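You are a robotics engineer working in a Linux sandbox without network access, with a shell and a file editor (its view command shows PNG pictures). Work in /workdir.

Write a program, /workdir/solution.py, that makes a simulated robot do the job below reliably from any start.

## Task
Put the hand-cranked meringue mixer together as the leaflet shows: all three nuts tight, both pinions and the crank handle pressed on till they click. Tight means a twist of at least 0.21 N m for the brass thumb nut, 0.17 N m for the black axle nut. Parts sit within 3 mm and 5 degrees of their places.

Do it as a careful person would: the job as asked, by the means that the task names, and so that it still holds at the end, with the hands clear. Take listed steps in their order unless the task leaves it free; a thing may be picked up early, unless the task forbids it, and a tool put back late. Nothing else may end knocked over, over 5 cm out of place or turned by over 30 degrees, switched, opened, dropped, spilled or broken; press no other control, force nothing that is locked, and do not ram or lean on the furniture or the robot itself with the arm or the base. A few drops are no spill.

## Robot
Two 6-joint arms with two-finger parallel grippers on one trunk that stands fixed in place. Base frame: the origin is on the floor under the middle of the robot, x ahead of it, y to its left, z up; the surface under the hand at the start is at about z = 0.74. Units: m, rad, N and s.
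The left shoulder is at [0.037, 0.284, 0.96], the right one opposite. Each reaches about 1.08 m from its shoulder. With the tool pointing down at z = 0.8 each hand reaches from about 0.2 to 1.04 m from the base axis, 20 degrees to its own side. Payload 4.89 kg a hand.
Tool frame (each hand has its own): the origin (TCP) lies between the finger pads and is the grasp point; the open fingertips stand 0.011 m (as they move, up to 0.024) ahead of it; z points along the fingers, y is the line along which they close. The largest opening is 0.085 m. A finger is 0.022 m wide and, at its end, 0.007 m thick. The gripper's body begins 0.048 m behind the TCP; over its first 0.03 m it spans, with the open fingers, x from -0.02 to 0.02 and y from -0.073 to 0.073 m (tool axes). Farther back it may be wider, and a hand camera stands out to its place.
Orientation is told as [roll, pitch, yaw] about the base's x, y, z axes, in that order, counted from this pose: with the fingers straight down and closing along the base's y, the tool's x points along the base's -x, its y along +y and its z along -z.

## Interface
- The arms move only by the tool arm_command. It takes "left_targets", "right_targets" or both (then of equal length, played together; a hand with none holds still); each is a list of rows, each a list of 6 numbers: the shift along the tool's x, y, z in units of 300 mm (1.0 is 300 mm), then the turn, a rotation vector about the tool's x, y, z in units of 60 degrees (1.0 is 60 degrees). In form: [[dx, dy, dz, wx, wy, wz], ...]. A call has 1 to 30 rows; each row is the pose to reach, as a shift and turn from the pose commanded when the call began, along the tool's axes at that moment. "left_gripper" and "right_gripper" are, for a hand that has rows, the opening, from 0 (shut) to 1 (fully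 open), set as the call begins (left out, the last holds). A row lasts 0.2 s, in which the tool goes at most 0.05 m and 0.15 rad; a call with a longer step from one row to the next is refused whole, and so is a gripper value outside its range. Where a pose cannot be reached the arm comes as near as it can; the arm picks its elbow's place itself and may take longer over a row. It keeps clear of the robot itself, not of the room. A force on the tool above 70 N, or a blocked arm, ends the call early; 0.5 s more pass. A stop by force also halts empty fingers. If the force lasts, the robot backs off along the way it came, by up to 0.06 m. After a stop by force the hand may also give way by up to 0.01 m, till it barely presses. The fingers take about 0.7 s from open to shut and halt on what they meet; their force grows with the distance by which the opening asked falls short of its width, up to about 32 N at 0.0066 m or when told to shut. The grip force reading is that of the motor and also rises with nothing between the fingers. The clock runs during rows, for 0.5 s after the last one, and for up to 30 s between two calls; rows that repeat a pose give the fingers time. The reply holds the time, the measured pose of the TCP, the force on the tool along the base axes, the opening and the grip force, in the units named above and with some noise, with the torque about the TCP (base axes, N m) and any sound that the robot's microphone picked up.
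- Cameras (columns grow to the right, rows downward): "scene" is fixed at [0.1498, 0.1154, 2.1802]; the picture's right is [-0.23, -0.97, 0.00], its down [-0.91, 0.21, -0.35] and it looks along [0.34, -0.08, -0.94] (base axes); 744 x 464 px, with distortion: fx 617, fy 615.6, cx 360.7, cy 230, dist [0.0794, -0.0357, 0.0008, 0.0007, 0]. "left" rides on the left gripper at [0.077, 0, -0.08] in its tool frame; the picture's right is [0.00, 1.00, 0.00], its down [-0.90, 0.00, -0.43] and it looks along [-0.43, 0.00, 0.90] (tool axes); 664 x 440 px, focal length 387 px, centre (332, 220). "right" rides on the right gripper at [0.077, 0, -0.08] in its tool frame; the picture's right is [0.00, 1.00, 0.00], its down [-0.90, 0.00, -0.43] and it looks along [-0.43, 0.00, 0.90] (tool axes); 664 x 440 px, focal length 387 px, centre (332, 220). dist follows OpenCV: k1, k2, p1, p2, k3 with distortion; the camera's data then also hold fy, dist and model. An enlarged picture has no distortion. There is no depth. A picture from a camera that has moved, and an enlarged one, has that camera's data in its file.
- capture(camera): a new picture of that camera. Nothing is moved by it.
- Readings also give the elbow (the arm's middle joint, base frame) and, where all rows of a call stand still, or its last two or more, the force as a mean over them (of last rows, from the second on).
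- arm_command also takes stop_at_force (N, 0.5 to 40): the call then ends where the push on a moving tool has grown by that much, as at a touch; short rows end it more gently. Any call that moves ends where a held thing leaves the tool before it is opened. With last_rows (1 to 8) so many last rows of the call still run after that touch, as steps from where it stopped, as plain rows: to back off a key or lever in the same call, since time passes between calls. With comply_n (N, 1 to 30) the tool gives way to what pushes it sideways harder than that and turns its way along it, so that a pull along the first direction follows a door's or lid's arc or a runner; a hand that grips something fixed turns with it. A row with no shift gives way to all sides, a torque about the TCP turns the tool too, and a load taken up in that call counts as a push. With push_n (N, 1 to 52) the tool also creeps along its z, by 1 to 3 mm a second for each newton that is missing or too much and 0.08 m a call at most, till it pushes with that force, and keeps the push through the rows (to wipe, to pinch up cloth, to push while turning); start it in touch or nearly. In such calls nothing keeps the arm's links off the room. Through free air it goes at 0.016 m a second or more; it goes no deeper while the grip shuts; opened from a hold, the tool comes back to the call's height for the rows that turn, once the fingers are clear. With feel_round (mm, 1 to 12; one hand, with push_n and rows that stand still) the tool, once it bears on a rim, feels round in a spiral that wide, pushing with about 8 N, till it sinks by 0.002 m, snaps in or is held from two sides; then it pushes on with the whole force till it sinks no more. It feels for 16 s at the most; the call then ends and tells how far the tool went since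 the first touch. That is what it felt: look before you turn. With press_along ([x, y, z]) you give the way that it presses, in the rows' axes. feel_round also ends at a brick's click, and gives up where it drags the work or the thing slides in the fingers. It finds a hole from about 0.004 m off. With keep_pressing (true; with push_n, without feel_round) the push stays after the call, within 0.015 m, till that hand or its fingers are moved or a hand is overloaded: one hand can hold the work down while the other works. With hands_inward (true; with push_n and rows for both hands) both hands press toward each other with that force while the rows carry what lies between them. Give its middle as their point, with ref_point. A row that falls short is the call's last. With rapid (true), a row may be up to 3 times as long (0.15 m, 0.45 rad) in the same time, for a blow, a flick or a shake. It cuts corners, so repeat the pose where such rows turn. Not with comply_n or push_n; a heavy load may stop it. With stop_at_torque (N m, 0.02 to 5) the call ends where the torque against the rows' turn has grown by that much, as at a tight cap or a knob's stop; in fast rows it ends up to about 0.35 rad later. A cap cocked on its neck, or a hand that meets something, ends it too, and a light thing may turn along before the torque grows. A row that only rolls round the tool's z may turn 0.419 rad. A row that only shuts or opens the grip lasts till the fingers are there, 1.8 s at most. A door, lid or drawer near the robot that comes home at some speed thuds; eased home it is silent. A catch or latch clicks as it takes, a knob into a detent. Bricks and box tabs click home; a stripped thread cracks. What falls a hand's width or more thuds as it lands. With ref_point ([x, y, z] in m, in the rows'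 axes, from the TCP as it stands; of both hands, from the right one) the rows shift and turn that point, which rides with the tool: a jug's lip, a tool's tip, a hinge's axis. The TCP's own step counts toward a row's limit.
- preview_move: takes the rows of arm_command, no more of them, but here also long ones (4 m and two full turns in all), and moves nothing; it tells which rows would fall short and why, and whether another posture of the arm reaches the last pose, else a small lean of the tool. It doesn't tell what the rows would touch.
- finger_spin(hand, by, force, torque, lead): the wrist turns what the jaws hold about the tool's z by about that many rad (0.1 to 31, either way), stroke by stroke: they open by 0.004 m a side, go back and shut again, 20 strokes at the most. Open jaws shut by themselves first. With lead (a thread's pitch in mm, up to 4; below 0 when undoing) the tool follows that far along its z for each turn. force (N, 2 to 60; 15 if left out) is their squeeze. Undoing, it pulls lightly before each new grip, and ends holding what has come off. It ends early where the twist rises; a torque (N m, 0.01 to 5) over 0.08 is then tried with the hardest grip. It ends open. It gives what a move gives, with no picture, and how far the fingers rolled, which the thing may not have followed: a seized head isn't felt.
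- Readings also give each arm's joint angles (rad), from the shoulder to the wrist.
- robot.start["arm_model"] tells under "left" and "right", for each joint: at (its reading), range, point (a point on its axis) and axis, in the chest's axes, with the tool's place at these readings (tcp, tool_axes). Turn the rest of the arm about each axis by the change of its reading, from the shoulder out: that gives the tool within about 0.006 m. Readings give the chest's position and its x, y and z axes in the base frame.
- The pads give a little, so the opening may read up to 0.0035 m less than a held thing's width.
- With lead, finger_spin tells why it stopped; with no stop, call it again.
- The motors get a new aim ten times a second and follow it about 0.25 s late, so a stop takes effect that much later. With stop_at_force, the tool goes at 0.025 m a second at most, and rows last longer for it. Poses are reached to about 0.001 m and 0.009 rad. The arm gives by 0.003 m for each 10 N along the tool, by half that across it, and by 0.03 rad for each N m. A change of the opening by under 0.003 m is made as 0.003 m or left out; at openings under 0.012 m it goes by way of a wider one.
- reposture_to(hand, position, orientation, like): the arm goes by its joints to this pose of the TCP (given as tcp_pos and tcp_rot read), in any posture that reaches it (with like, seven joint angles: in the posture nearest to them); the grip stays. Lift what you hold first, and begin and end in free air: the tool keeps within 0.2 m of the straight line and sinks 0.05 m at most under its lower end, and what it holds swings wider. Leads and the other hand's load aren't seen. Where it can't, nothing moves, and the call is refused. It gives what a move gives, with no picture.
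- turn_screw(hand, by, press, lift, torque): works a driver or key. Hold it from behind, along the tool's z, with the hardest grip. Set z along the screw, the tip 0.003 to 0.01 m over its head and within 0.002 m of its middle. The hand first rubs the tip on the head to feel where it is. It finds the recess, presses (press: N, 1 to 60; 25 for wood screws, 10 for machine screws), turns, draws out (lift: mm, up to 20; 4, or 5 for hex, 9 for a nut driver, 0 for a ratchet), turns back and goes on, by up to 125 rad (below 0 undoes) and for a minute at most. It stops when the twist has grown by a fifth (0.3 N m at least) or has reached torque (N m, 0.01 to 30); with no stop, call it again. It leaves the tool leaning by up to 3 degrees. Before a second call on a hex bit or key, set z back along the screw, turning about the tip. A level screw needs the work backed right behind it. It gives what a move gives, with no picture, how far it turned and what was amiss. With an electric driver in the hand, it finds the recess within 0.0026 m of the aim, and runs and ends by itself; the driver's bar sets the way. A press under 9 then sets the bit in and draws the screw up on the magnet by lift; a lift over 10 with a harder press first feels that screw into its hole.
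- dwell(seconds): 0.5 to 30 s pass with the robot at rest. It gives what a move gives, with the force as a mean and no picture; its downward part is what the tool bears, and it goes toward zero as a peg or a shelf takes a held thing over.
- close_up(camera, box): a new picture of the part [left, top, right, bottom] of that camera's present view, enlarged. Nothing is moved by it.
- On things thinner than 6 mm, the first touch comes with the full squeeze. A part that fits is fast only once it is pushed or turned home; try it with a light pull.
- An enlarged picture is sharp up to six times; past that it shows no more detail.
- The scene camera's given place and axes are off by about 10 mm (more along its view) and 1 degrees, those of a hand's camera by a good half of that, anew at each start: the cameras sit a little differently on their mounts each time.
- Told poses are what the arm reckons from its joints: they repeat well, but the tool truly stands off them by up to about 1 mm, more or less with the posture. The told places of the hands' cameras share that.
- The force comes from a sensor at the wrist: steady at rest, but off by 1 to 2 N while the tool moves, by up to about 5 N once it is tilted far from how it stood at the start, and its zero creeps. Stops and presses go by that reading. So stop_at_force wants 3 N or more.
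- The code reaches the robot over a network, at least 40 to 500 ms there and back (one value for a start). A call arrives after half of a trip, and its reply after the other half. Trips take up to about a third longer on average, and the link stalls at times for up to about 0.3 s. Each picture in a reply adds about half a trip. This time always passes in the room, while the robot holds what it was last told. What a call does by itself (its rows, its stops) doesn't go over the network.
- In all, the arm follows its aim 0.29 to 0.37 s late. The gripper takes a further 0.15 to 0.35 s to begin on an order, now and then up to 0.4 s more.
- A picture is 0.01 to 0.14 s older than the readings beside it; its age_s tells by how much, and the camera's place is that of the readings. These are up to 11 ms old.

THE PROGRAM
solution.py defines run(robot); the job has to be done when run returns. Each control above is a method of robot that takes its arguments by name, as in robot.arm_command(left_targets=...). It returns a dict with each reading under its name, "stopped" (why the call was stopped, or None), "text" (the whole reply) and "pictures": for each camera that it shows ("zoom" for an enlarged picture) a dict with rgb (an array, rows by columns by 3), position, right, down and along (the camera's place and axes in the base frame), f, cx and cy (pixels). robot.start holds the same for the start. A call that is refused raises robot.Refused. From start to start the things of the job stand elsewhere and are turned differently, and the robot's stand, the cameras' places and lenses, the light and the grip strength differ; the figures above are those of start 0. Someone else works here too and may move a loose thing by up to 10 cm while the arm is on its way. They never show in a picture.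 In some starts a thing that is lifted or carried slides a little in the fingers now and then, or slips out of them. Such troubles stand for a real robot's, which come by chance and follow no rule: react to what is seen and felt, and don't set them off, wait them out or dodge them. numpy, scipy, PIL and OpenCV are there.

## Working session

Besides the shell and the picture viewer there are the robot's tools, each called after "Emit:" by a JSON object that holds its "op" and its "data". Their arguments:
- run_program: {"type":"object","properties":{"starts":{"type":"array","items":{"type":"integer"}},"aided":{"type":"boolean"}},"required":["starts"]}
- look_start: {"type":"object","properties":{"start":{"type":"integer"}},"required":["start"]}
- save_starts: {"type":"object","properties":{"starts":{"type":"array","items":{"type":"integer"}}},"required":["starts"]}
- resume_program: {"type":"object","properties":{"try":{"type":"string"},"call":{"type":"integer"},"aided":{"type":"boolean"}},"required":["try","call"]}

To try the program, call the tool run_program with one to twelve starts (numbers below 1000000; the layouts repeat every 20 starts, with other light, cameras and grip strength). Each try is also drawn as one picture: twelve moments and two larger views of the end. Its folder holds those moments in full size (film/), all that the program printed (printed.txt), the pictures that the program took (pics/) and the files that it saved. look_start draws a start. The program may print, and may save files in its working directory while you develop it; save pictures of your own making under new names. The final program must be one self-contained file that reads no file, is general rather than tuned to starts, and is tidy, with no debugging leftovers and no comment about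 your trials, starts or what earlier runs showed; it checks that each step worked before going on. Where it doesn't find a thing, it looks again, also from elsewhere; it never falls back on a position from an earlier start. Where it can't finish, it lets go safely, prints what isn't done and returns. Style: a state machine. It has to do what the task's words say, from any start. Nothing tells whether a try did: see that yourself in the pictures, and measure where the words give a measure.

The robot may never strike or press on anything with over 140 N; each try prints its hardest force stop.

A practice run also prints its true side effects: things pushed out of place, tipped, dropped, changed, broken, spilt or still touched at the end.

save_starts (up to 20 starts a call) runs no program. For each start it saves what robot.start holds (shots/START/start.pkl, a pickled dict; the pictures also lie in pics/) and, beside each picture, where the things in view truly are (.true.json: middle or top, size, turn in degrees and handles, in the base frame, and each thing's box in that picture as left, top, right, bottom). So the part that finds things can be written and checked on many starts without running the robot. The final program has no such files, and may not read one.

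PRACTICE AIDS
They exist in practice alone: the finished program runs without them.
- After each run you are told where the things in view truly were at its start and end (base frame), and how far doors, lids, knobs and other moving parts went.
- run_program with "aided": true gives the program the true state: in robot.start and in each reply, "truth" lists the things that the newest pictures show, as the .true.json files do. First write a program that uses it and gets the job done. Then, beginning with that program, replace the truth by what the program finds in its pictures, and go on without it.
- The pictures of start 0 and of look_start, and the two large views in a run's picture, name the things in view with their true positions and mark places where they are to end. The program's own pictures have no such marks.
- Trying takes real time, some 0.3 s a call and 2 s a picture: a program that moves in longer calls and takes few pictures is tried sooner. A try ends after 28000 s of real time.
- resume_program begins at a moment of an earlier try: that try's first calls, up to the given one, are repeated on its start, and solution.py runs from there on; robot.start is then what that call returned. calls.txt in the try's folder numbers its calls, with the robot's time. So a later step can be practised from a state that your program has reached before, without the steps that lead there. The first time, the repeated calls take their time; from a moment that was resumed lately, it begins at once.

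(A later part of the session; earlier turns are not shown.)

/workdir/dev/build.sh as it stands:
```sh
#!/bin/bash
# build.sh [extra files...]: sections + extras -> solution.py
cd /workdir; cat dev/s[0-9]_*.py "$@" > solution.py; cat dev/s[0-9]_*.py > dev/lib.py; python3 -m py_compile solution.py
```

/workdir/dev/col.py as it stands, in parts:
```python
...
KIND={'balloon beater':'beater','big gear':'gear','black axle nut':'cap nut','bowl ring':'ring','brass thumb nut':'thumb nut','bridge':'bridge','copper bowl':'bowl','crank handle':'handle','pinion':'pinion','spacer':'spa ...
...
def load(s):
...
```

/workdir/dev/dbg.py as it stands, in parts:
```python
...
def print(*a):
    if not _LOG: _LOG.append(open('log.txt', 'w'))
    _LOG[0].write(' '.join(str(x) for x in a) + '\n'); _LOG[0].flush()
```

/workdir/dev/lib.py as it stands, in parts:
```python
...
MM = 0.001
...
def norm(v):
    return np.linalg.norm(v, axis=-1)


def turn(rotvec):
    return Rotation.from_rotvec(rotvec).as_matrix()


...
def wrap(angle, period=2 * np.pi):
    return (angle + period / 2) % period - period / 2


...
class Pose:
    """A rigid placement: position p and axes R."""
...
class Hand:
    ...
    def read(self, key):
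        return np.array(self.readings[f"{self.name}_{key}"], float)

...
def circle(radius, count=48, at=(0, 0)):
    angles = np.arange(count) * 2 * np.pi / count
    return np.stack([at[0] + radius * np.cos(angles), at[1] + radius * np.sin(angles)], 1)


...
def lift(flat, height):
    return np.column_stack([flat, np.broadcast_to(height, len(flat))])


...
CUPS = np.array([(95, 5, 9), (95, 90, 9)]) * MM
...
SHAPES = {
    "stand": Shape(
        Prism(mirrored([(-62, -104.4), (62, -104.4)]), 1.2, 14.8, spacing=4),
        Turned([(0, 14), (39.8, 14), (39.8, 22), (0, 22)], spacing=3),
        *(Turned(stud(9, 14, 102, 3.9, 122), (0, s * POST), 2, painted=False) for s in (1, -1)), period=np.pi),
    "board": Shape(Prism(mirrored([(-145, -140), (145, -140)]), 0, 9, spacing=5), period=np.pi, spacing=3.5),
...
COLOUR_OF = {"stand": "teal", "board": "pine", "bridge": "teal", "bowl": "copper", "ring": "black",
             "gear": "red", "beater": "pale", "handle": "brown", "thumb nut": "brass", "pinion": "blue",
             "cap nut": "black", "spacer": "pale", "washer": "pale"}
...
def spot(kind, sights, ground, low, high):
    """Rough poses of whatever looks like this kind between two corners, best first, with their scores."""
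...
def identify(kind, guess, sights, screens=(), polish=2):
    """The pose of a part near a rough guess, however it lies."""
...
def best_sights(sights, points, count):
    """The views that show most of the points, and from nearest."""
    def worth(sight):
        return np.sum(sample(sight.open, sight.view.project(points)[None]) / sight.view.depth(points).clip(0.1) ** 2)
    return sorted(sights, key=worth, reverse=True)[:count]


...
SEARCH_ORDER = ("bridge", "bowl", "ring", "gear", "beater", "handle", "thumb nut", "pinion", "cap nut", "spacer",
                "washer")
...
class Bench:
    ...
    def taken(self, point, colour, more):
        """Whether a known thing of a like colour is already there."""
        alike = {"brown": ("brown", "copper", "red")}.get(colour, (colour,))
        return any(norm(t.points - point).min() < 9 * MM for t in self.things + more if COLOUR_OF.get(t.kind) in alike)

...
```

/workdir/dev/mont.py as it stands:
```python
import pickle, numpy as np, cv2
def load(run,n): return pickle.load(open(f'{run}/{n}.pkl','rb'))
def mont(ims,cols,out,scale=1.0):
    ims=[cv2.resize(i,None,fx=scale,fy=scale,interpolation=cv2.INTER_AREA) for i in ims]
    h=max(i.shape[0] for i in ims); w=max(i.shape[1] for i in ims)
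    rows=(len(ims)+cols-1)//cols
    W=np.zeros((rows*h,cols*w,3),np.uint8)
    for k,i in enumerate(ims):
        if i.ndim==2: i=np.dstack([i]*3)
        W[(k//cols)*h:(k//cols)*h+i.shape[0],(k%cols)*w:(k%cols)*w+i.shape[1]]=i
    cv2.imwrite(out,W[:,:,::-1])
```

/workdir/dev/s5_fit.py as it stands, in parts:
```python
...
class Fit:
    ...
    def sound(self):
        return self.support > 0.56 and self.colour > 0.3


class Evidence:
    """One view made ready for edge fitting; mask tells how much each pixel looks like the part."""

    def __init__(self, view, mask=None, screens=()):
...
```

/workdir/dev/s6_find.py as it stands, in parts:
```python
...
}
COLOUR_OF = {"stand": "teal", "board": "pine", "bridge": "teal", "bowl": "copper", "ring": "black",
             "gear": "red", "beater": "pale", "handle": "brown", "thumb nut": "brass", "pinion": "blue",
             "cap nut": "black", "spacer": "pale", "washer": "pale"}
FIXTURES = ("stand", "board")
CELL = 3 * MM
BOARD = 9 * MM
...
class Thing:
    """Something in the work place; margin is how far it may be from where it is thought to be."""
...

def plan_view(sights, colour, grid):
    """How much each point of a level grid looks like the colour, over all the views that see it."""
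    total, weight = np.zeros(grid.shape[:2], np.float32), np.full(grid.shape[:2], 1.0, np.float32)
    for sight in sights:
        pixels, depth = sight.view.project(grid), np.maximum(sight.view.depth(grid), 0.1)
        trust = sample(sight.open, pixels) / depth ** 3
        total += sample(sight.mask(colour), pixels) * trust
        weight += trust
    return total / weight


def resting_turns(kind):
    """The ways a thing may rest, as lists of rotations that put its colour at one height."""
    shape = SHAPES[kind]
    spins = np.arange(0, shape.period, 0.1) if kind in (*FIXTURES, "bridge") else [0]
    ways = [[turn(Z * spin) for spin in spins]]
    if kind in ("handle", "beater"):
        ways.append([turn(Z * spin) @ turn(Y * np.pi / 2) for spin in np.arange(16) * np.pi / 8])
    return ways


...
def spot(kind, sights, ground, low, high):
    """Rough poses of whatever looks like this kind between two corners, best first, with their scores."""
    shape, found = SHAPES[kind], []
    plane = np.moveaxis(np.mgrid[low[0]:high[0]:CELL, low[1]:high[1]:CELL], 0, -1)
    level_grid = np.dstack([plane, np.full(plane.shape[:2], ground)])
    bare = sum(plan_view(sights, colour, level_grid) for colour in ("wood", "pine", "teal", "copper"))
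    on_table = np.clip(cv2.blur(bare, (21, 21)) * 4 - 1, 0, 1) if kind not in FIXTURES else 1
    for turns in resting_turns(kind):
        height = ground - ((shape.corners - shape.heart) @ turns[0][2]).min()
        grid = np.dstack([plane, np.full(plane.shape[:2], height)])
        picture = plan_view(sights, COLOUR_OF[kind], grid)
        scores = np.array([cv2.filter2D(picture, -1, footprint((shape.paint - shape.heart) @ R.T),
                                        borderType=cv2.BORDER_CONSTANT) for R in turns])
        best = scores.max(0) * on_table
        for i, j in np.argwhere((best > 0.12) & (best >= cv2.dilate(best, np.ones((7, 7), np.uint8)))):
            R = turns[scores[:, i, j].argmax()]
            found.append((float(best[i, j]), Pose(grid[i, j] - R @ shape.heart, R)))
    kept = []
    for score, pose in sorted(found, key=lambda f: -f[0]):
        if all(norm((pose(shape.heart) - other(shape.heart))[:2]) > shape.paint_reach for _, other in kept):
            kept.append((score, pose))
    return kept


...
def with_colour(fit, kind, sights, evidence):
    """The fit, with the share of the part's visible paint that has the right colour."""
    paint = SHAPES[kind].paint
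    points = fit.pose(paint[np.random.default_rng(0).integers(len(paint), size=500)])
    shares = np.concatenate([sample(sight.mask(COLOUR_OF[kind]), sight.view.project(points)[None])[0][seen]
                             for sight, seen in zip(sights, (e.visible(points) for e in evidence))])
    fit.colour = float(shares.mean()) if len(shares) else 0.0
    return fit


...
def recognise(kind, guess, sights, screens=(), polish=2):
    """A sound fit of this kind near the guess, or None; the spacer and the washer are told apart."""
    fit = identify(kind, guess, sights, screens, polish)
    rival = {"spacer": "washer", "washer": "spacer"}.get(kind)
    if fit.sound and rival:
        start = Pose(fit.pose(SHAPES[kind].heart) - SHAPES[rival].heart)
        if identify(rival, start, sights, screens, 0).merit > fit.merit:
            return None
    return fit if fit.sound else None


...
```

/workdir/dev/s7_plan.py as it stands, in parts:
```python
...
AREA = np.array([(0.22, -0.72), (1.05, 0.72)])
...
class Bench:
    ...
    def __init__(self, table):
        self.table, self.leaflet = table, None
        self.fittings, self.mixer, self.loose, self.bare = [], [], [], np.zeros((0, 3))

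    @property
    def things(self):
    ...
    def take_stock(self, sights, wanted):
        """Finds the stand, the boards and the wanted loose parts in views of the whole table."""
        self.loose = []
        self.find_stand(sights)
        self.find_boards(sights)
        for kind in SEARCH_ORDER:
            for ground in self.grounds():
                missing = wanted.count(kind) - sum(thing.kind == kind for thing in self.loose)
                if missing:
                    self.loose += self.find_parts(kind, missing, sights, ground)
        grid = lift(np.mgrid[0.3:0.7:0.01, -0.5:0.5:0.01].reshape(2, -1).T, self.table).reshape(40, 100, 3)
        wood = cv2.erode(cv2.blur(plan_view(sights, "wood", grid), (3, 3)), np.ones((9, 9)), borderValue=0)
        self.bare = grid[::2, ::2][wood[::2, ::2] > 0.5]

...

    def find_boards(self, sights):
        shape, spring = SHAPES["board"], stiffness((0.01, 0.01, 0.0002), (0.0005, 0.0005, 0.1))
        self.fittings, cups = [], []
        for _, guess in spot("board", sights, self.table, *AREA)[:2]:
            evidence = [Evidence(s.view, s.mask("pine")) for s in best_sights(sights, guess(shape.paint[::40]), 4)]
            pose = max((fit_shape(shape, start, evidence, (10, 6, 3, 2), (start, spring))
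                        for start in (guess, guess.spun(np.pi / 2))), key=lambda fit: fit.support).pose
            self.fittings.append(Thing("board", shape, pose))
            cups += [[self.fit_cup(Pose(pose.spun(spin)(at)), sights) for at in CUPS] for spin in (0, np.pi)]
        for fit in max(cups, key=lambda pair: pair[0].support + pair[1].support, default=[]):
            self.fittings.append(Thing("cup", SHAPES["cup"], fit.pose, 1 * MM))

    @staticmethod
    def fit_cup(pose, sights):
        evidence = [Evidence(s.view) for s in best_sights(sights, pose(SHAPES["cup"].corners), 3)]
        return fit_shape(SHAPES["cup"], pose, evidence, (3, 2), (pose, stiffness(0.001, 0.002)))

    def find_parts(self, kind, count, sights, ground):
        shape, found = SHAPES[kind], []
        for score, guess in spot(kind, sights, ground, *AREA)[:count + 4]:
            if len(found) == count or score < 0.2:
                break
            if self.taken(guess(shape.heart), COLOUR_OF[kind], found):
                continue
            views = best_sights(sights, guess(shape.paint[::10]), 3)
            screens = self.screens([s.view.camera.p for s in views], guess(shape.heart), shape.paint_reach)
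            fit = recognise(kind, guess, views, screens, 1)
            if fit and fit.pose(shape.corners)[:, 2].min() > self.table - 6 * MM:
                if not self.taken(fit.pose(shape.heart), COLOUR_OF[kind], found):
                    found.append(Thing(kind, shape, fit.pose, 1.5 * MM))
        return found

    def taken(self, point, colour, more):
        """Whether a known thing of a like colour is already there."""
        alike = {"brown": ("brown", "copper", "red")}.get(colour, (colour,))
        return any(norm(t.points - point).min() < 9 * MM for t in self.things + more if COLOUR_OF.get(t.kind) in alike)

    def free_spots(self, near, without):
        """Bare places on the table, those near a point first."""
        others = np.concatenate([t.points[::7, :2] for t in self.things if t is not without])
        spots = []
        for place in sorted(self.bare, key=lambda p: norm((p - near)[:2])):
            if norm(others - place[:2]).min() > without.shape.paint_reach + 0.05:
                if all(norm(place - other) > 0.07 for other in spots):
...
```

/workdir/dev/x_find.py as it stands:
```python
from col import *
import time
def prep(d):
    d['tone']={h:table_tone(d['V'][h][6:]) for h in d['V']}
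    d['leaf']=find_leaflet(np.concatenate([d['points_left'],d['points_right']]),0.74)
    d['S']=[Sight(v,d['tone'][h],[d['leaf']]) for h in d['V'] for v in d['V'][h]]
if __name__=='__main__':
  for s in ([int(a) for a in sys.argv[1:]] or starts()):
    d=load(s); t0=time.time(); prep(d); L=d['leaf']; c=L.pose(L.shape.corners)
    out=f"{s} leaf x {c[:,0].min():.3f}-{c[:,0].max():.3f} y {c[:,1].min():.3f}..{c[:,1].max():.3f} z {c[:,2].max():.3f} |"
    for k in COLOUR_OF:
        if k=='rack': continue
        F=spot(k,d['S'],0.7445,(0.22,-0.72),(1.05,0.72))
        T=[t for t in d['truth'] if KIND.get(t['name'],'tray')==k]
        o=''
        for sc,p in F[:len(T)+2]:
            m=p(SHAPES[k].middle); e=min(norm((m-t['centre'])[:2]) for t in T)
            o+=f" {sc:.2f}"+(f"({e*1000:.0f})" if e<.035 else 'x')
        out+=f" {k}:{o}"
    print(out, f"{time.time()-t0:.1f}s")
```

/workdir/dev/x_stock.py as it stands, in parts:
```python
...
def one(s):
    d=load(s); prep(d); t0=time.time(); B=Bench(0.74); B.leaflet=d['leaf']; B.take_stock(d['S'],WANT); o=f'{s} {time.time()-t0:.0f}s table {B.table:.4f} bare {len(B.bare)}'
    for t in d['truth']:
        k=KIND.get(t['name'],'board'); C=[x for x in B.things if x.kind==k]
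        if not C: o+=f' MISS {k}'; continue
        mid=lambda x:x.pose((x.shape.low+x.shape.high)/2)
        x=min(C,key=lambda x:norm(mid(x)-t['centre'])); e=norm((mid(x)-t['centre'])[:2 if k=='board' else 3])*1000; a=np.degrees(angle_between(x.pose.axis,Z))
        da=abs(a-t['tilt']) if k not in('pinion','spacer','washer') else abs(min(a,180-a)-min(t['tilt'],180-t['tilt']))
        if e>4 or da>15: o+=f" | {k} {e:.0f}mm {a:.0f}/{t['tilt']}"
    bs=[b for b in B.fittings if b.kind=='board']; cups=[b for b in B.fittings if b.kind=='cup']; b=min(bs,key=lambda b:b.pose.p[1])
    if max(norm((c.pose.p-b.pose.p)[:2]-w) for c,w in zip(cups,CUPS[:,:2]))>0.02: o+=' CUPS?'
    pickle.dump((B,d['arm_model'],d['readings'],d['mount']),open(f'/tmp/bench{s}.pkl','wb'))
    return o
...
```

View /workdir/v/a.png

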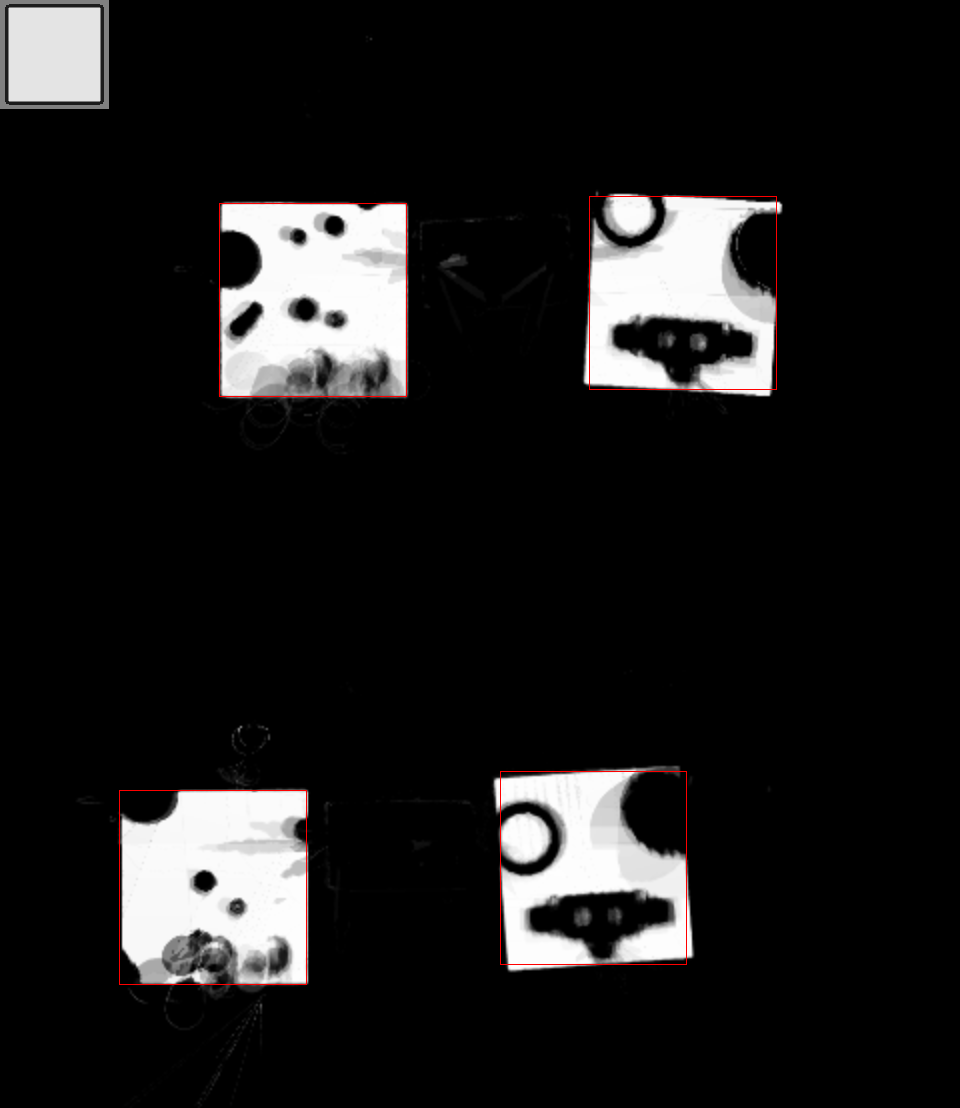

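```bash
cd /workdir; ls runs | head -40; ls runs/007*; ls runs/007*/film; cd dev; cat > a.py <<'E'
from col import *
d=load(20)
for t in d['truth']: print(t['name'],t['centre'],t['size'],t.get('foot_top_z'))
E
python3 a.py
```

```text
002_start0
003_start0
004_start0
005_start19
006_start19
007_start19
008_start20
008_start21
008_start22
008_start23
009_start24
009_start25
009_start26
009_start27
009_start29
009_start30
009_start32
009_start33
009_start34
009_start35
009_start36
009_start37
calls.txt
d001_loc_bridge.pkl
d002_loc_bridge.pkl
d003_loc_beater.pkl
d004_loc_beater.pkl
d005_hand_beater.pkl
d006_hand_beater.pkl
d007_loc_beater.pkl
d008_loc_beater.pkl
d009_hand_beater.pkl
d010_hand_beater.pkl
d011_loc_beater.pkl
d012_loc_beater.pkl
d013_loc_pinion.pkl
d014_loc_pinion.pkl
d015_hand_pinion.pkl
d016_hand_pinion.pkl
d017_ref_beater.pkl
d018_hand_pinion.pkl
d019_loc_beater.pkl
d020_loc_beater.pkl
d021_loc_pinion.pkl
d022_loc_pinion.pkl
d023_hand_pinion.pkl
d024_hand_pinion.pkl
d025_ref_beater.pkl
d026_hand_pinion.pkl
d027_loc_spacer.pkl
d028_loc_spacer.pkl
d029_hand_spacer.pkl
d030_hand_spacer.pkl
d031_ref_bridge.pkl
d032_loc_gear.pkl
d033_loc_gear.pkl
d034_hand_gear.pkl
d035_hand_gear.pkl
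d036_ref_bridge.pkl
d037_loc_washer.pkl
d038_loc_washer.pkl
d039_hand_washer.pkl
d040_hand_washer.pkl
d041_ref_bridge.pkl
d042_loc_cap nut.pkl
d043_loc_cap nut.pkl
d044_hand_cap nut.pkl
d045_hand_cap nut.pkl
d046_ref_bridge.pkl
d047_loc_gear.pkl
d048_loc_gear.pkl
d049_handle.pkl
d050_hand_handle.pkl
d051_hand_handle.pkl
d052_loc_handle.pkl
d053_loc_handle.pkl
d054_hand_handle.pkl
d055_hand_handle.pkl
d056_ref_gear.pkl
d057_final.pkl
film
film.png
log.txt
o001_loc_bridge.jpg
o002_loc_bridge.jpg
o003_loc_beater.jpg
o004_loc_beater.jpg
o005_hand_beater.jpg
o006_hand_beater.jpg
o007_loc_beater.jpg
o008_loc_beater.jpg
o009_hand_beater.jpg
o010_hand_beater.jpg
o011_loc_beater.jpg
o012_loc_beater.jpg
o013_loc_pinion.jpg
o014_loc_pinion.jpg
o015_hand_pinion.jpg
o016_hand_pinion.jpg
o017_ref_beater.jpg
o018_hand_pinion.jpg
o019_loc_beater.jpg
o020_loc_beater.jpg
o021_loc_pinion.jpg
o022_loc_pinion.jpg
o023_hand_pinion.jpg
o024_hand_pinion.jpg
o025_ref_beater.jpg
o026_hand_pinion.jpg
o027_loc_spacer.jpg
o028_loc_spacer.jpg
o029_hand_spacer.jpg
o030_hand_spacer.jpg
o031_ref_bridge.jpg
o032_loc_gear.jpg
o033_loc_gear.jpg
o034_hand_gear.jpg
o035_hand_gear.jpg
o036_ref_bridge.jpg
o037_loc_washer.jpg
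o038_loc_washer.jpg
o039_hand_washer.jpg
o040_hand_washer.jpg
o041_ref_bridge.jpg
o042_loc_cap nut.jpg
o043_loc_cap nut.jpg
o044_hand_cap nut.jpg
o045_hand_cap nut.jpg
o046_ref_bridge.jpg
o047_loc_gear.jpg
o048_loc_gear.jpg
o049_handle.jpg
o050_hand_handle.jpg
o051_hand_handle.jpg
o052_loc_handle.jpg
o053_loc_handle.jpg
o054_hand_handle.jpg
o055_hand_handle.jpg
o056_ref_gear.jpg
o057_final.jpg
pics
printed.txt
solution.py
00_161s.png
01_191s.png
02_331s.png
03_410s.png
04_456s.png
05_499s.png
06_553s.png
07_637s.png
08_674s.png
09_808s.png
10_914s.png
11_1013s.png
beater stand [0.611, 0.022, 0.801] [0.21, 0.125, 0.122] [0.74, 0.862]
bowl ring [0.532, 0.222, 0.757] [0.102, 0.102, 0.016] [0.749, 0.765]
copper bowl [0.583, 0.423, 0.787] [0.122, 0.122, 0.076] [0.749, 0.825]
bridge [0.74, 0.299, 0.786] [0.204, 0.088, 0.056] [0.758, 0.814]
balloon beater [0.765, -0.16, 0.798] [0.044, 0.044, 0.098] [0.749, 0.847]
balloon beater [0.765, -0.245, 0.798] [0.044, 0.044, 0.098] [0.749, 0.847]
spacer [0.572, -0.272, 0.755] [0.021, 0.02, 0.013] [0.749, 0.762]
big gear [0.607, -0.372, 0.763] [0.079, 0.079, 0.028] [0.749, 0.777]
washer [0.695, -0.215, 0.759] [0.022, 0.021, 0.003] [0.758, 0.761]
brass thumb nut [0.68, -0.262, 0.756] [0.029, 0.029, 0.014] [0.749, 0.763]
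pinion [0.518, -0.171, 0.751] [0.023, 0.023, 0.013] [0.737, 0.765]
brass thumb nut [0.735, -0.061, 0.747] [0.029, 0.029, 0.014] [0.74, 0.754]
pinion [0.556, -0.219, 0.755] [0.023, 0.023, 0.013] [0.749, 0.762]
black axle nut [0.772, -0.43, 0.748] [0.025, 0.025, 0.016] [0.74, 0.756]
crank handle [0.696, -0.351, 0.759] [0.023, 0.023, 0.056] [0.741, 0.777]
drying board [0.659, 0.304, 0.749] [0.28, 0.29, 0.018] [0.74, 0.758]
leaflet [0.93, 0.03, 0.873] [0.42, 0.193, 0.265] [0.74, 1.005]
drying board [0.67, -0.25, 0.761] [0.28, 0.29, 0.043] [0.74, 0.783]
```

```bash
cd /workdir; python3 -c "
import cv2
a=cv2.imread('runs/007_start19/film/03_410s.png'); print(a.shape); cv2.imwrite('v/a.png',a)"; cat dev/t_lib.py
```

```text
(400, 640, 3)
D = np.radians
def look(h, P, rad):
    camera = h.pose @ h.mount
    local = camera.inv(P); f = 386.8
    uv = np.array([332, 220]) + f * local[:2] / local[2]
    half = np.minimum(max(rad * f / local[2], 37) * np.array([664 / 440, 1]), [332, 220])
    c = np.clip(uv, half, [664, 440] - half)
    r = h.robot.close_up(camera=h.name, box=[int(v) for v in (*(c - half), *(c + half))]) if half[1] < 200 else h.robot.capture(camera=h.name)
    pic = r['pictures'].get('zoom') or r['pictures'][h.name]
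    h.readings['truth'] = r.get('truth')
    return View(pic, h.mount, h.opening)
def overlay(ev,shape,pose,im=None,gain=1.4):
    if im is None: im=np.clip(ev.view.rgb*gain,0,255).astype(np.uint8).copy()
    e=ev.edges(shape,pose)
    for q,o in zip(ev.view.project(pose(e[0])),e[3]): cv2.circle(im,(int(round(q[0]*16)),int(round(q[1]*16))),18,(0,255,0) if o else (255,0,255),-1,cv2.LINE_AA,4)
    return im
N=[0]
def save(tag, ev, *sp):
    im=None
    for s,p in sp: im=overlay(ev,s,p,im)
    N[0]+=1
    cv2.imwrite(f'o{N[0]:03d}_{tag}.jpg', im[::-1,::-1,::-1])
    v=ev.view
    dump(f'd{N[0]:03d}_{tag}', dict(rgb=v.rgb,f=v.f,centre=v.centre,tool=(v.tool.p,v.tool.R),camera=(v.camera.p,v.camera.R),opening=v.opening,poses=[(p.p,p.R) for s,p in sp]))
def aim(h, P, dist, R, up=0.0):
    d = R @ h.mount.R @ np.array([0, -np.sin(up), np.cos(up)])
    return Pose(np.array(P) - d * dist - R @ h.mount.p, R)
def park(h): travel(h, Pose([0.36, h.side * 0.40, 1.02], tool_axes()))
def travel(h, goal, z=0.97):
    p=h.pose
    if norm((goal.p-p.p)[:2])<0.05 and angle_between(goal.R[:,0],p.R[:,0])<0.3: return h.move(goal)
    z=max(z,goal.p[2]); pts=[p]
    if p.p[2]<z-0.005: pts.append(Pose([*p.p[:2],z],p.R))
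    pts+= [Pose([*goal.p[:2],z],goal.R),goal]
    poses=[]
    for a,b in zip(pts,pts[1:]): poses+=h.line(a,b)
    return h.play(poses+[goal]*2)
def calib(h):
    V=[]
    for yaw, lean, dist, P in [(0,-0.7,0.42,(0.85,0,0.88)),(-0.9,-0.3,0.40,(0.8,0,0.78)),(-1.5,0.0,0.38,(0.74,0,0.78)),(0,0,0.36,(0.78,0,0.78)),(0.9,-0.3,0.38,(0.78,-0.03*h.side,0.78)),(0,-0.35,0.42,(0.82,0,0.8))]:
        g = aim(h, P, dist, tool_axes(yaw*h.side, lean), 0.1)
        if h.linkage.solve(g) is None: print('unreach',yaw,lean); continue
        h.move(g, rest=3); V.append(View(h.robot.capture(camera=h.name)['pictures'][h.name],h.mount,h.opening))
    h.mount,P=calibrate(V)
    print('mount',h.name,repr(h.mount.p-CAMERA_ON_TOOL.p),repr(rotvec(h.mount.R@CAMERA_ON_TOOL.R.T)),len(P))
def best(shape,pose,evs,spins,prior=None,spans=(3,2,1.2,0.7)):
    return max((fit_shape(shape,pose.spun(a),evs,spans,None if prior is None else (pose.spun(a),prior)) for a in spins),key=lambda f:f.support)
def spins(kind):
    s=SHAPES[kind]
    return np.arange(3)*s.period/3 if 0<s.period<1 else np.arange(3)*D(2.4) if kind=='gear' else [0]
def locate(h,kind,guess,z=0.93):
    s=SHAPES[kind]; c=guess((s.low+s.high)/2); evs=[]
    for dx in (0.06,-0.06):
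        travel(h,Pose([c[0]+dx,c[1],z],tool_axes()),z) if dx>0 else h.move(Pose([c[0]+dx,c[1],z],tool_axes()))
        evs.append(Evidence(look(h,c,min(s.reach,0.07)+0.008)))
    f=best(s,guess,evs,spins(kind))
    print('locate',kind,f.pose.p,f.pose.axis,np.degrees(heading(f.pose.R[:,0])).round(1),round(f.support,2), 'bias',evs[1].view.tool.p-h.pose.p)
    for e in evs: save('loc_'+kind,e,(s,f.pose))
    h.bias=evs[1].view.tool.p-h.pose.p
    return f.pose
def at_tool(h): return h.pose.shifted(h.bias)
def goto(h,goal,**k): return h.move(goal.shifted(-h.bias),**k)
def pick(h,kind,pose,tip,yaw,width,extra=0.012):
    """tip: fingertip point (world)"""
    g=Pose(tip+Z*fingertip(width),tool_axes(yaw))
    h.grip(width+extra)
    travel(h,g.shifted(Z*0.04),0.93)
    r=goto(h,g.shifted(Z*0.01),step=0.015,rest=0)
    r=goto(h,g,step=0.004,stop_at_force=5); brief(h,r,'down')
    r=h.grip(0); brief(h,r,'shut')
    held=at_tool(h).inv@pose
    h.shift(Z*0.03,step=0.01,rest=3); brief(h,None,'lift')
    return inhand(h,kind,held)
def inhand(h,kind,held):
    s=SHAPES[kind]
    v=look(h,(at_tool(h)@held)((s.low+s.high)/2),min(s.reach,0.06)+0.004); e=Evidence(v)
    p=v.tool@held
    f=best(s,p,[e],spins(kind),np.diag([1/0.002**2]*3+[1/0.05**2]*3))
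    new=v.tool.inv@f.pose
    print('inhand',kind,held.p*1000,'->',new.p*1000,'axis',new.axis,round(f.support,2))
    save('hand_'+kind,e,(s,f.pose))
    return new
def refit(h,kind,pose,P,rad,screens=(),tag='ref'):
    v=look(h,P,rad); h.bias=v.tool.p-h.pose.p
    e=Evidence(v,screens=[(s,v.tool@p) for s,p in screens]); s=SHAPES[kind]
    f=fit_shape(s,pose,[e],prior=(pose,np.diag([1/0.003**2]*2+[1/0.0005**2]+[1/0.002**2]*2+[1/0.02**2])))
    print('refit',kind,(f.pose.p-pose.p)*1000,np.degrees(rotvec(f.pose.R@pose.R.T)),round(f.support,2),'bias',h.bias*1000)
    save(tag+'_'+kind,e,(s,f.pose),*[(a,v.tool@b) for a,b in screens])
    return f.pose
def tool_for(seat,held,yaw):
    R=tool_axes(yaw); R=swing(R@held.axis,seat.axis)@R
    return Pose(seat.p-R@held.p,R)
def truth(rd,name): return [t for t in rd['truth'] if name in t['name']]
def tell(h,*names):
    r=h.robot.capture(camera='scene')
    for t in r.get('truth') or []:
        if any(n in t['name'] for n in names): print('   truth',t['name'],t['centre'],t['yaw'],t['tilt'],t['foot_top_z'])
def flat(p,yaw=0): return Pose(p,turn(Z*D(yaw)))
def release(h,width,up=0.04,extra=0.012):
    r=h.grip(width+extra); brief(h,r,'open'); h.shift(Z*up,step=0.015)
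```

View /workdir/v/a.png

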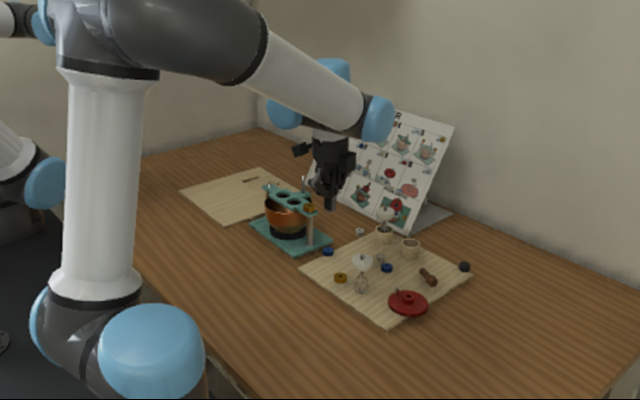

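```bash
cd /workdir/dev; python3 - <<'E'
import re
p='s7_plan.py'; s=open(p).read()
old=s[s.index("    def find_boards(self, sights):"):s.index("    @staticmethod\n    def fit_cup")]
new='''    def find_boards(self, sights):
        """The two boards as the largest patches of pine; one of them carries the beaters' cups."""
        pine = np.uint8(plan_view(sights, "pine", level_grid(*AREA, self.table + BOARD)) > 0.5)
        patches = cv2.findContours(cv2.morphologyEx(pine, cv2.MORPH_OPEN, np.ones((5, 5))), cv2.RETR_EXTERNAL,
                                   cv2.CHAIN_APPROX_SIMPLE)[0]
        self.fittings, cups = [], []
        for patch in sorted(patches, key=cv2.contourArea)[-2:]:
            middle, _, angle = cv2.minAreaRect(np.float32(patch[:, 0, ::-1] * CELL + AREA[0]))
            pose = Pose([*middle, self.table], turn(Z * wrap(np.radians(angle), np.pi / 2)))
            self.fittings.append(Thing("board", SHAPES["board"], pose, 0.5 * MM))
            cups.append([self.fit_cup(Pose(pose(at)), sights) for at in CUPS])
        for fit in max(cups, key=lambda pair: pair[0].support + pair[1].support, default=[]):
            self.fittings.append(Thing("cup", SHAPES["cup"], fit.pose, 1 * MM))

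'''
s=s.replace(old,new)
s=s.replace('''            fit = recognise(kind, guess, views, screens, 1)
            if fit and fit.pose''','''            fit = recognise(kind, guess, views, screens, 1)
            if fit and fit.likely and fit.pose''')
open(p,'w').write(s)
p='s6_find.py'; s=open(p).read()
s=s.replace('''def plan_view(sights, colour, grid):''','''def level_grid(low, high, height, cell=CELL):
    plane = np.moveaxis(np.mgrid[low[0]:high[0]:cell, low[1]:high[1]:cell], 0, -1)
    return np.dstack([plane, np.full(plane.shape[:2], height)])


def plan_view(sights, colour, grid):''')
s=s.replace('''    plane = np.moveaxis(np.mgrid[low[0]:high[0]:CELL, low[1]:high[1]:CELL], 0, -1)
    level_grid = np.dstack([plane, np.full(plane.shape[:2], ground)])
    bare = sum(plan_view(sights, colour, level_grid) for colour in ("wood", "pine", "teal", "copper"))
    on_table = np.clip(cv2.blur(bare, (21, 21)) * 4 - 1, 0, 1) if kind not in FIXTURES else 1
''','''    bare = sum(plan_view(sights, colour, level_grid(low, high, ground)) for colour in ("wood", "pine", "teal", "copper"))
    on_table = np.clip(cv2.blur(bare, (21, 21)) * 4 - 1, 0, 1) if kind != "stand" else 1
''')
s=s.replace('''        grid = np.dstack([plane, np.full(plane.shape[:2], height)])
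''','''        grid = level_grid(low, high, height)
''')
s=s.replace('''if kind in (*FIXTURES, "bridge") else [0]''','''if kind in ("stand", "bridge") else [0]''')
s=s.replace('FIXTURES = ("stand", "board")\n','')
s=s.replace('''COLOUR_OF = {"stand": "teal", "board": "pine", "bridge": "teal", "bowl": "copper", "ring": "black",
             "gear": "red", "beater": "pale", "handle": "brown", "thumb nut": "brass", "pinion": "blue",
             "cap nut": "black", "spacer": "pale", "washer": "pale"}''','''COLOUR_OF = {"stand": "teal", "bridge": "teal", "bowl": "copper", "ring": "black", "gear": "red", "beater": "pale",
             "handle": "brown", "thumb nut": "brass", "pinion": "blue", "cap nut": "black", "spacer": "pale",
             "washer": "pale"}''')
s=s.replace('''    """A sound fit of this kind near the guess, or None; the spacer and the washer are told apart."""''','''    """The fit of this kind near the guess, or None where the other of spacer and washer fits better."""''')
s=s.replace("    if fit.sound and rival:","    if fit.likely and rival:")
s=s.replace("    return fit if fit.sound else None\n","    return fit\n")
open(p,'w').write(s)
p='s5_fit.py'; s=open(p).read()
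s=s.replace('''        return self.support > 0.56 and self.colour > 0.3
''','''        return self.support > 0.56 and self.colour > 0.3

    @property
    def likely(self):
        return self.sound or (self.support > 0.38 and self.colour > 0.7)
''')
open(p,'w').write(s)
p='x_stock.py'; s=open(p).read()
s=s.replace("    for t in d['truth']:\n","    for t in d['truth']:\n        if t['name']=='leaflet': continue\n")
open(p,'w').write(s)
E
./build.sh; time python3 x_stock.py
```

```text
20 39s table 0.7398 bare 219 | beater 7mm 12/0 MISS gear
21 35s table 0.7394 bare 261 | cap nut 3mm 19/0
22 41s table 0.7396 bare 301
23 27s table 0.7398 bare 126 MISS gear | washer 2mm 18/0
24 34s table 0.7395 bare 169 MISS gear
25 43s table 0.7402 bare 278 | spacer 3mm 70/90 MISS gear
26 39s table 0.7403 bare 199 MISS gear
27 36s table 0.7396 bare 201 MISS gear
29 47s table 0.7404 bare 245 | beater 205mm 84/0 MISS gear | pinion 5mm 3/0
30 34s table 0.7393 bare 151 MISS gear | cap nut 4mm 59/0 | handle 16mm 79/84
32 42s table 0.7392 bare 194 MISS gear
33 38s table 0.7407 bare 300 | pinion 9mm 105/0 | cap nut 2mm 33/0
34 39s table 0.7409 bare 194 MISS gear | cap nut 2mm 19/0 | board 32mm 0/0
35 31s table 0.7386 bare 200 MISS gear
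36 37s table 0.7401 bare 259 MISS gear
37 37s table 0.7392 bare 152 | bowl 5mm 2/0 MISS gear | washer 3mm 20/0 | cap nut 2mm 24/0
real	5m10.586s
user	10m6.414s
sys	0m2.398s
```

```bash
cd /workdir/dev; cat > a.py <<'E'
from x_find import *
for s,kind in ((20,'gear'),(23,'gear'),(24,'gear'),(29,'gear'),(29,'beater')):
    d=load(s); prep(d); S=d['S']; shape=SHAPES[kind]
    B=pickle.load(open(f'/tmp/bench{s}.pkl','rb'))[0]
    B.loose=[t for t in B.loose if SEARCH_ORDER.index(t.kind)<SEARCH_ORDER.index(kind)]
    T=[t for t in d['truth'] if KIND.get(t['name'])==kind]
    print(s,kind,[(t['centre'],t['tilt']) for t in T])
    for score,guess in spot(kind,S,0.7445,*AREA)[:1 if kind=='gear' else 6]:
        views = best_sights(S, guess(shape.paint[::10]), 3)
        screens = B.screens([s.view.camera.p for s in views], guess(shape.heart), shape.paint_reach)
        f=identify(kind,guess,views,screens,1)
        print('  ',round(score,2),guess(shape.middle),B.taken(guess(shape.heart),COLOUR_OF[kind],[]),[t.kind for t in screens],'->',f.pose(shape.middle),f.pose.axis,round(f.support,2),round(f.colour,2),f.count,f.pose(shape.corners)[:,2].min())
E
python3 a.py
```

```text
20 gear [([0.607, -0.372, 0.763], 0)]
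   0.16 [ 0.589  -0.348   0.7585] False [] -> [ 0.6073 -0.3719  0.755 ] [-0.1032  0.2123  0.9717] 0.71 0.79 1557 0.7317108032843967
23 gear [([0.481, -0.426, 0.763], 0)]
   0.14 [ 0.46   -0.456   0.7585] False [] -> [ 0.4721 -0.455   0.7481] [-0.2563 -0.4366  0.8624] 0.52 0.74 984 0.715177846664207
24 gear [([0.472, -0.393, 0.763], 0)]
   0.13 [0.541  0.435  0.7585] False ['bowl'] -> [0.5285 0.4214 0.7795] [-0.4409  0.3596  0.8224] 0.65 0.04 564 0.7445107533370715
29 gear [([0.603, -0.349, 0.763], 0)]
   0.16 [ 0.628  -0.324   0.7585] False [] -> [ 0.6104 -0.3442  0.7553] [0.0356 0.1644 0.9857] 0.61 0.78 1505 0.7345814006726415
29 beater [([0.782, -0.047, 0.759], 84), ([0.765, -0.245, 0.798], 0)]
   0.75 [ 0.784  -0.0449  0.7664] False [] -> [ 0.7832 -0.0442  0.7599] [0.0918 0.9908 0.0993] 0.87 0.82 720 0.7407656296759776
   0.72 [ 1.0091 -0.201   0.7664] False [] -> [ 1.0086 -0.1953  0.7659] [ 0.9515 -0.1438  0.2719] 0.42 0.9 580 0.740741070510156
   0.68 [ 0.772  -0.249   0.7935] False [] -> [ 0.7665 -0.2443  0.8008] [-0.0461 -0.0066  0.9989] 0.77 0.85 595 0.7514612225995336
   0.64 [ 0.976  -0.201   0.7935] False [] -> [ 0.9931 -0.1847  0.8143] [-0.6603 -0.328   0.6756] 0.4 0.84 563 0.7749706500624666
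   0.62 [ 1.011  -0.206   0.7664] False [] -> [ 1.0018 -0.2054  0.7734] [ 0.6499 -0.7586  0.0469] 0.44 0.6 521 0.7527190618339956
   0.55 [1.0569 0.495  0.7664] False [] -> [1.0726 0.5238 0.7704] [-0.7859 -0.4136 -0.4596] 0.59 0.95 662 0.7344857055120045
```

```bash
cd /workdir/dev; python3 - <<'E'
p='s6_find.py'; s=open(p).read()
s=s.replace('''    on_table = np.clip(cv2.blur(bare, (21, 21)) * 4 - 1, 0, 1) if kind != "stand" else 1
''','''    on_table = np.clip(cv2.blur(bare, (max(21, int(3.5 * shape.paint_reach / CELL)),) * 2) * 4 - 1, 0, 1)
''')
open(p,'w').write(s)
p='s7_plan.py'; s=open(p).read()
old=s[s.index("    def find_parts(self"):s.index("    def taken(self")]
new='''    def find_parts(self, kind, count, sights, ground):
        """Up to count parts of a kind; doubtful ones only where there are too few clear ones."""
        shape, clear, doubtful = SHAPES[kind], [], []
        for score, guess in spot(kind, sights, ground, *AREA)[:count + 4]:
            if len(clear) == count or score < 0.2:
                break
            if self.taken(guess(shape.heart), COLOUR_OF[kind], clear):
                continue
            views = best_sights(sights, guess(shape.paint[::10]), 3)
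            screens = self.screens([s.view.camera.p for s in views], guess(shape.heart), shape.paint_reach)
            fit = recognise(kind, guess, views, screens, 1)
            if not fit or not fit.likely or fit.pose(shape.corners)[:, 2].min() < self.table - 7 * MM:
                continue
            thing = Thing(kind, shape, fit.pose, 2.5 * MM)
            if not self.taken(thing.heart, COLOUR_OF[kind], clear):
                refuted = sum(k == kind and norm(place - thing.heart) < 0.015 for k, place in self.refuted)
                if fit.support > 0.66 and not refuted:
                    clear.append(thing)
                else:
                    doubtful.append((0.25 * refuted - fit.support, thing))
        for _, thing in sorted(doubtful, key=lambda d: d[0]):
            if len(clear) < count and not self.taken(thing.heart, COLOUR_OF[kind], clear):
                clear.append(thing)
        return clear

'''
s=s.replace(old,new)
s=s.replace('''        self.fittings, self.mixer, self.loose, self.bare = [], [], [], np.zeros((0, 3))
''','''        self.fittings, self.mixer, self.loose, self.bare = [], [], [], np.zeros((0, 3))
        self.refuted = []
''')
s=s.replace('''        grid = lift(np.mgrid[0.3:0.7:0.01, -0.5:0.5:0.01].reshape(2, -1).T, self.table).reshape(40, 100, 3)
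''','''        grid = level_grid((0.3, -0.5), (0.7, 0.5), self.table, 0.01)
''')
open(p,'w').write(s)
E
./build.sh; time python3 x_stock.py
```

```text
20 41s table 0.7398 bare 219 | beater 7mm 12/0
21 36s table 0.7394 bare 261 | cap nut 3mm 19/0
22 45s table 0.7396 bare 301
23 34s table 0.7398 bare 126 | washer 2mm 18/0
24 37s table 0.7395 bare 169
25 40s table 0.7402 bare 278 | spacer 3mm 70/90
26 43s table 0.7403 bare 199
27 37s table 0.7396 bare 201
29 44s table 0.7404 bare 245 | pinion 5mm 3/0 | cap nut 5mm 13/87
30 33s table 0.7393 bare 151 | cap nut 4mm 59/0 | handle 16mm 79/84
32 44s table 0.7392 bare 194
33 41s table 0.7407 bare 300 | pinion 9mm 105/0 | cap nut 2mm 33/0
34 42s table 0.7409 bare 194 | cap nut 2mm 19/0 | board 32mm 0/0
35 31s table 0.7386 bare 200
36 44s table 0.7401 bare 259
37 34s table 0.7392 bare 152 | bowl 5mm 2/0 | washer 3mm 20/0 | cap nut 2mm 24/0
real	5m31.053s
user	10m35.390s
sys	0m2.703s
```

```bash
cd /workdir/dev; cat > a.py <<'E'
from x_find import *
d=load(34); prep(d)
low,high=AREA
im=cv2.cvtColor(np.uint8(plan_view(d['S'],'pine',level_grid(low,high,0.749))*255),cv2.COLOR_GRAY2RGB)
im=cv2.resize(im,None,fx=2,fy=2)
B=pickle.load(open('/tmp/bench34.pkl','rb'))[0]
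for t in B.fittings:
    for q in t.pose(t.shape.corners): cv2.circle(im,tuple(((q[:2]-low)/CELL*2)[::-1].astype(int)),2,(255,0,0),-1)
print([t for t in d['truth'] if t['name']=='drying board'])
cv2.imwrite('/workdir/v/a.png',im[...,::-1])
E
python3 a.py
```

```text
[{'name': 'drying board', 'centre': [0.62, -0.3, 0.761], 'size': [0.28, 0.29, 0.043], 'yaw': -90.0, 'tilt': 0, 'foot_top_z': [0.74, 0.783]}, {'name': 'drying board', 'centre': [0.605, 0.269, 0.749], 'size': [0.28, 0.29, 0.018], 'yaw': -83.0, 'tilt': 0, 'foot_top_z': [0.74, 0.758]}]
```

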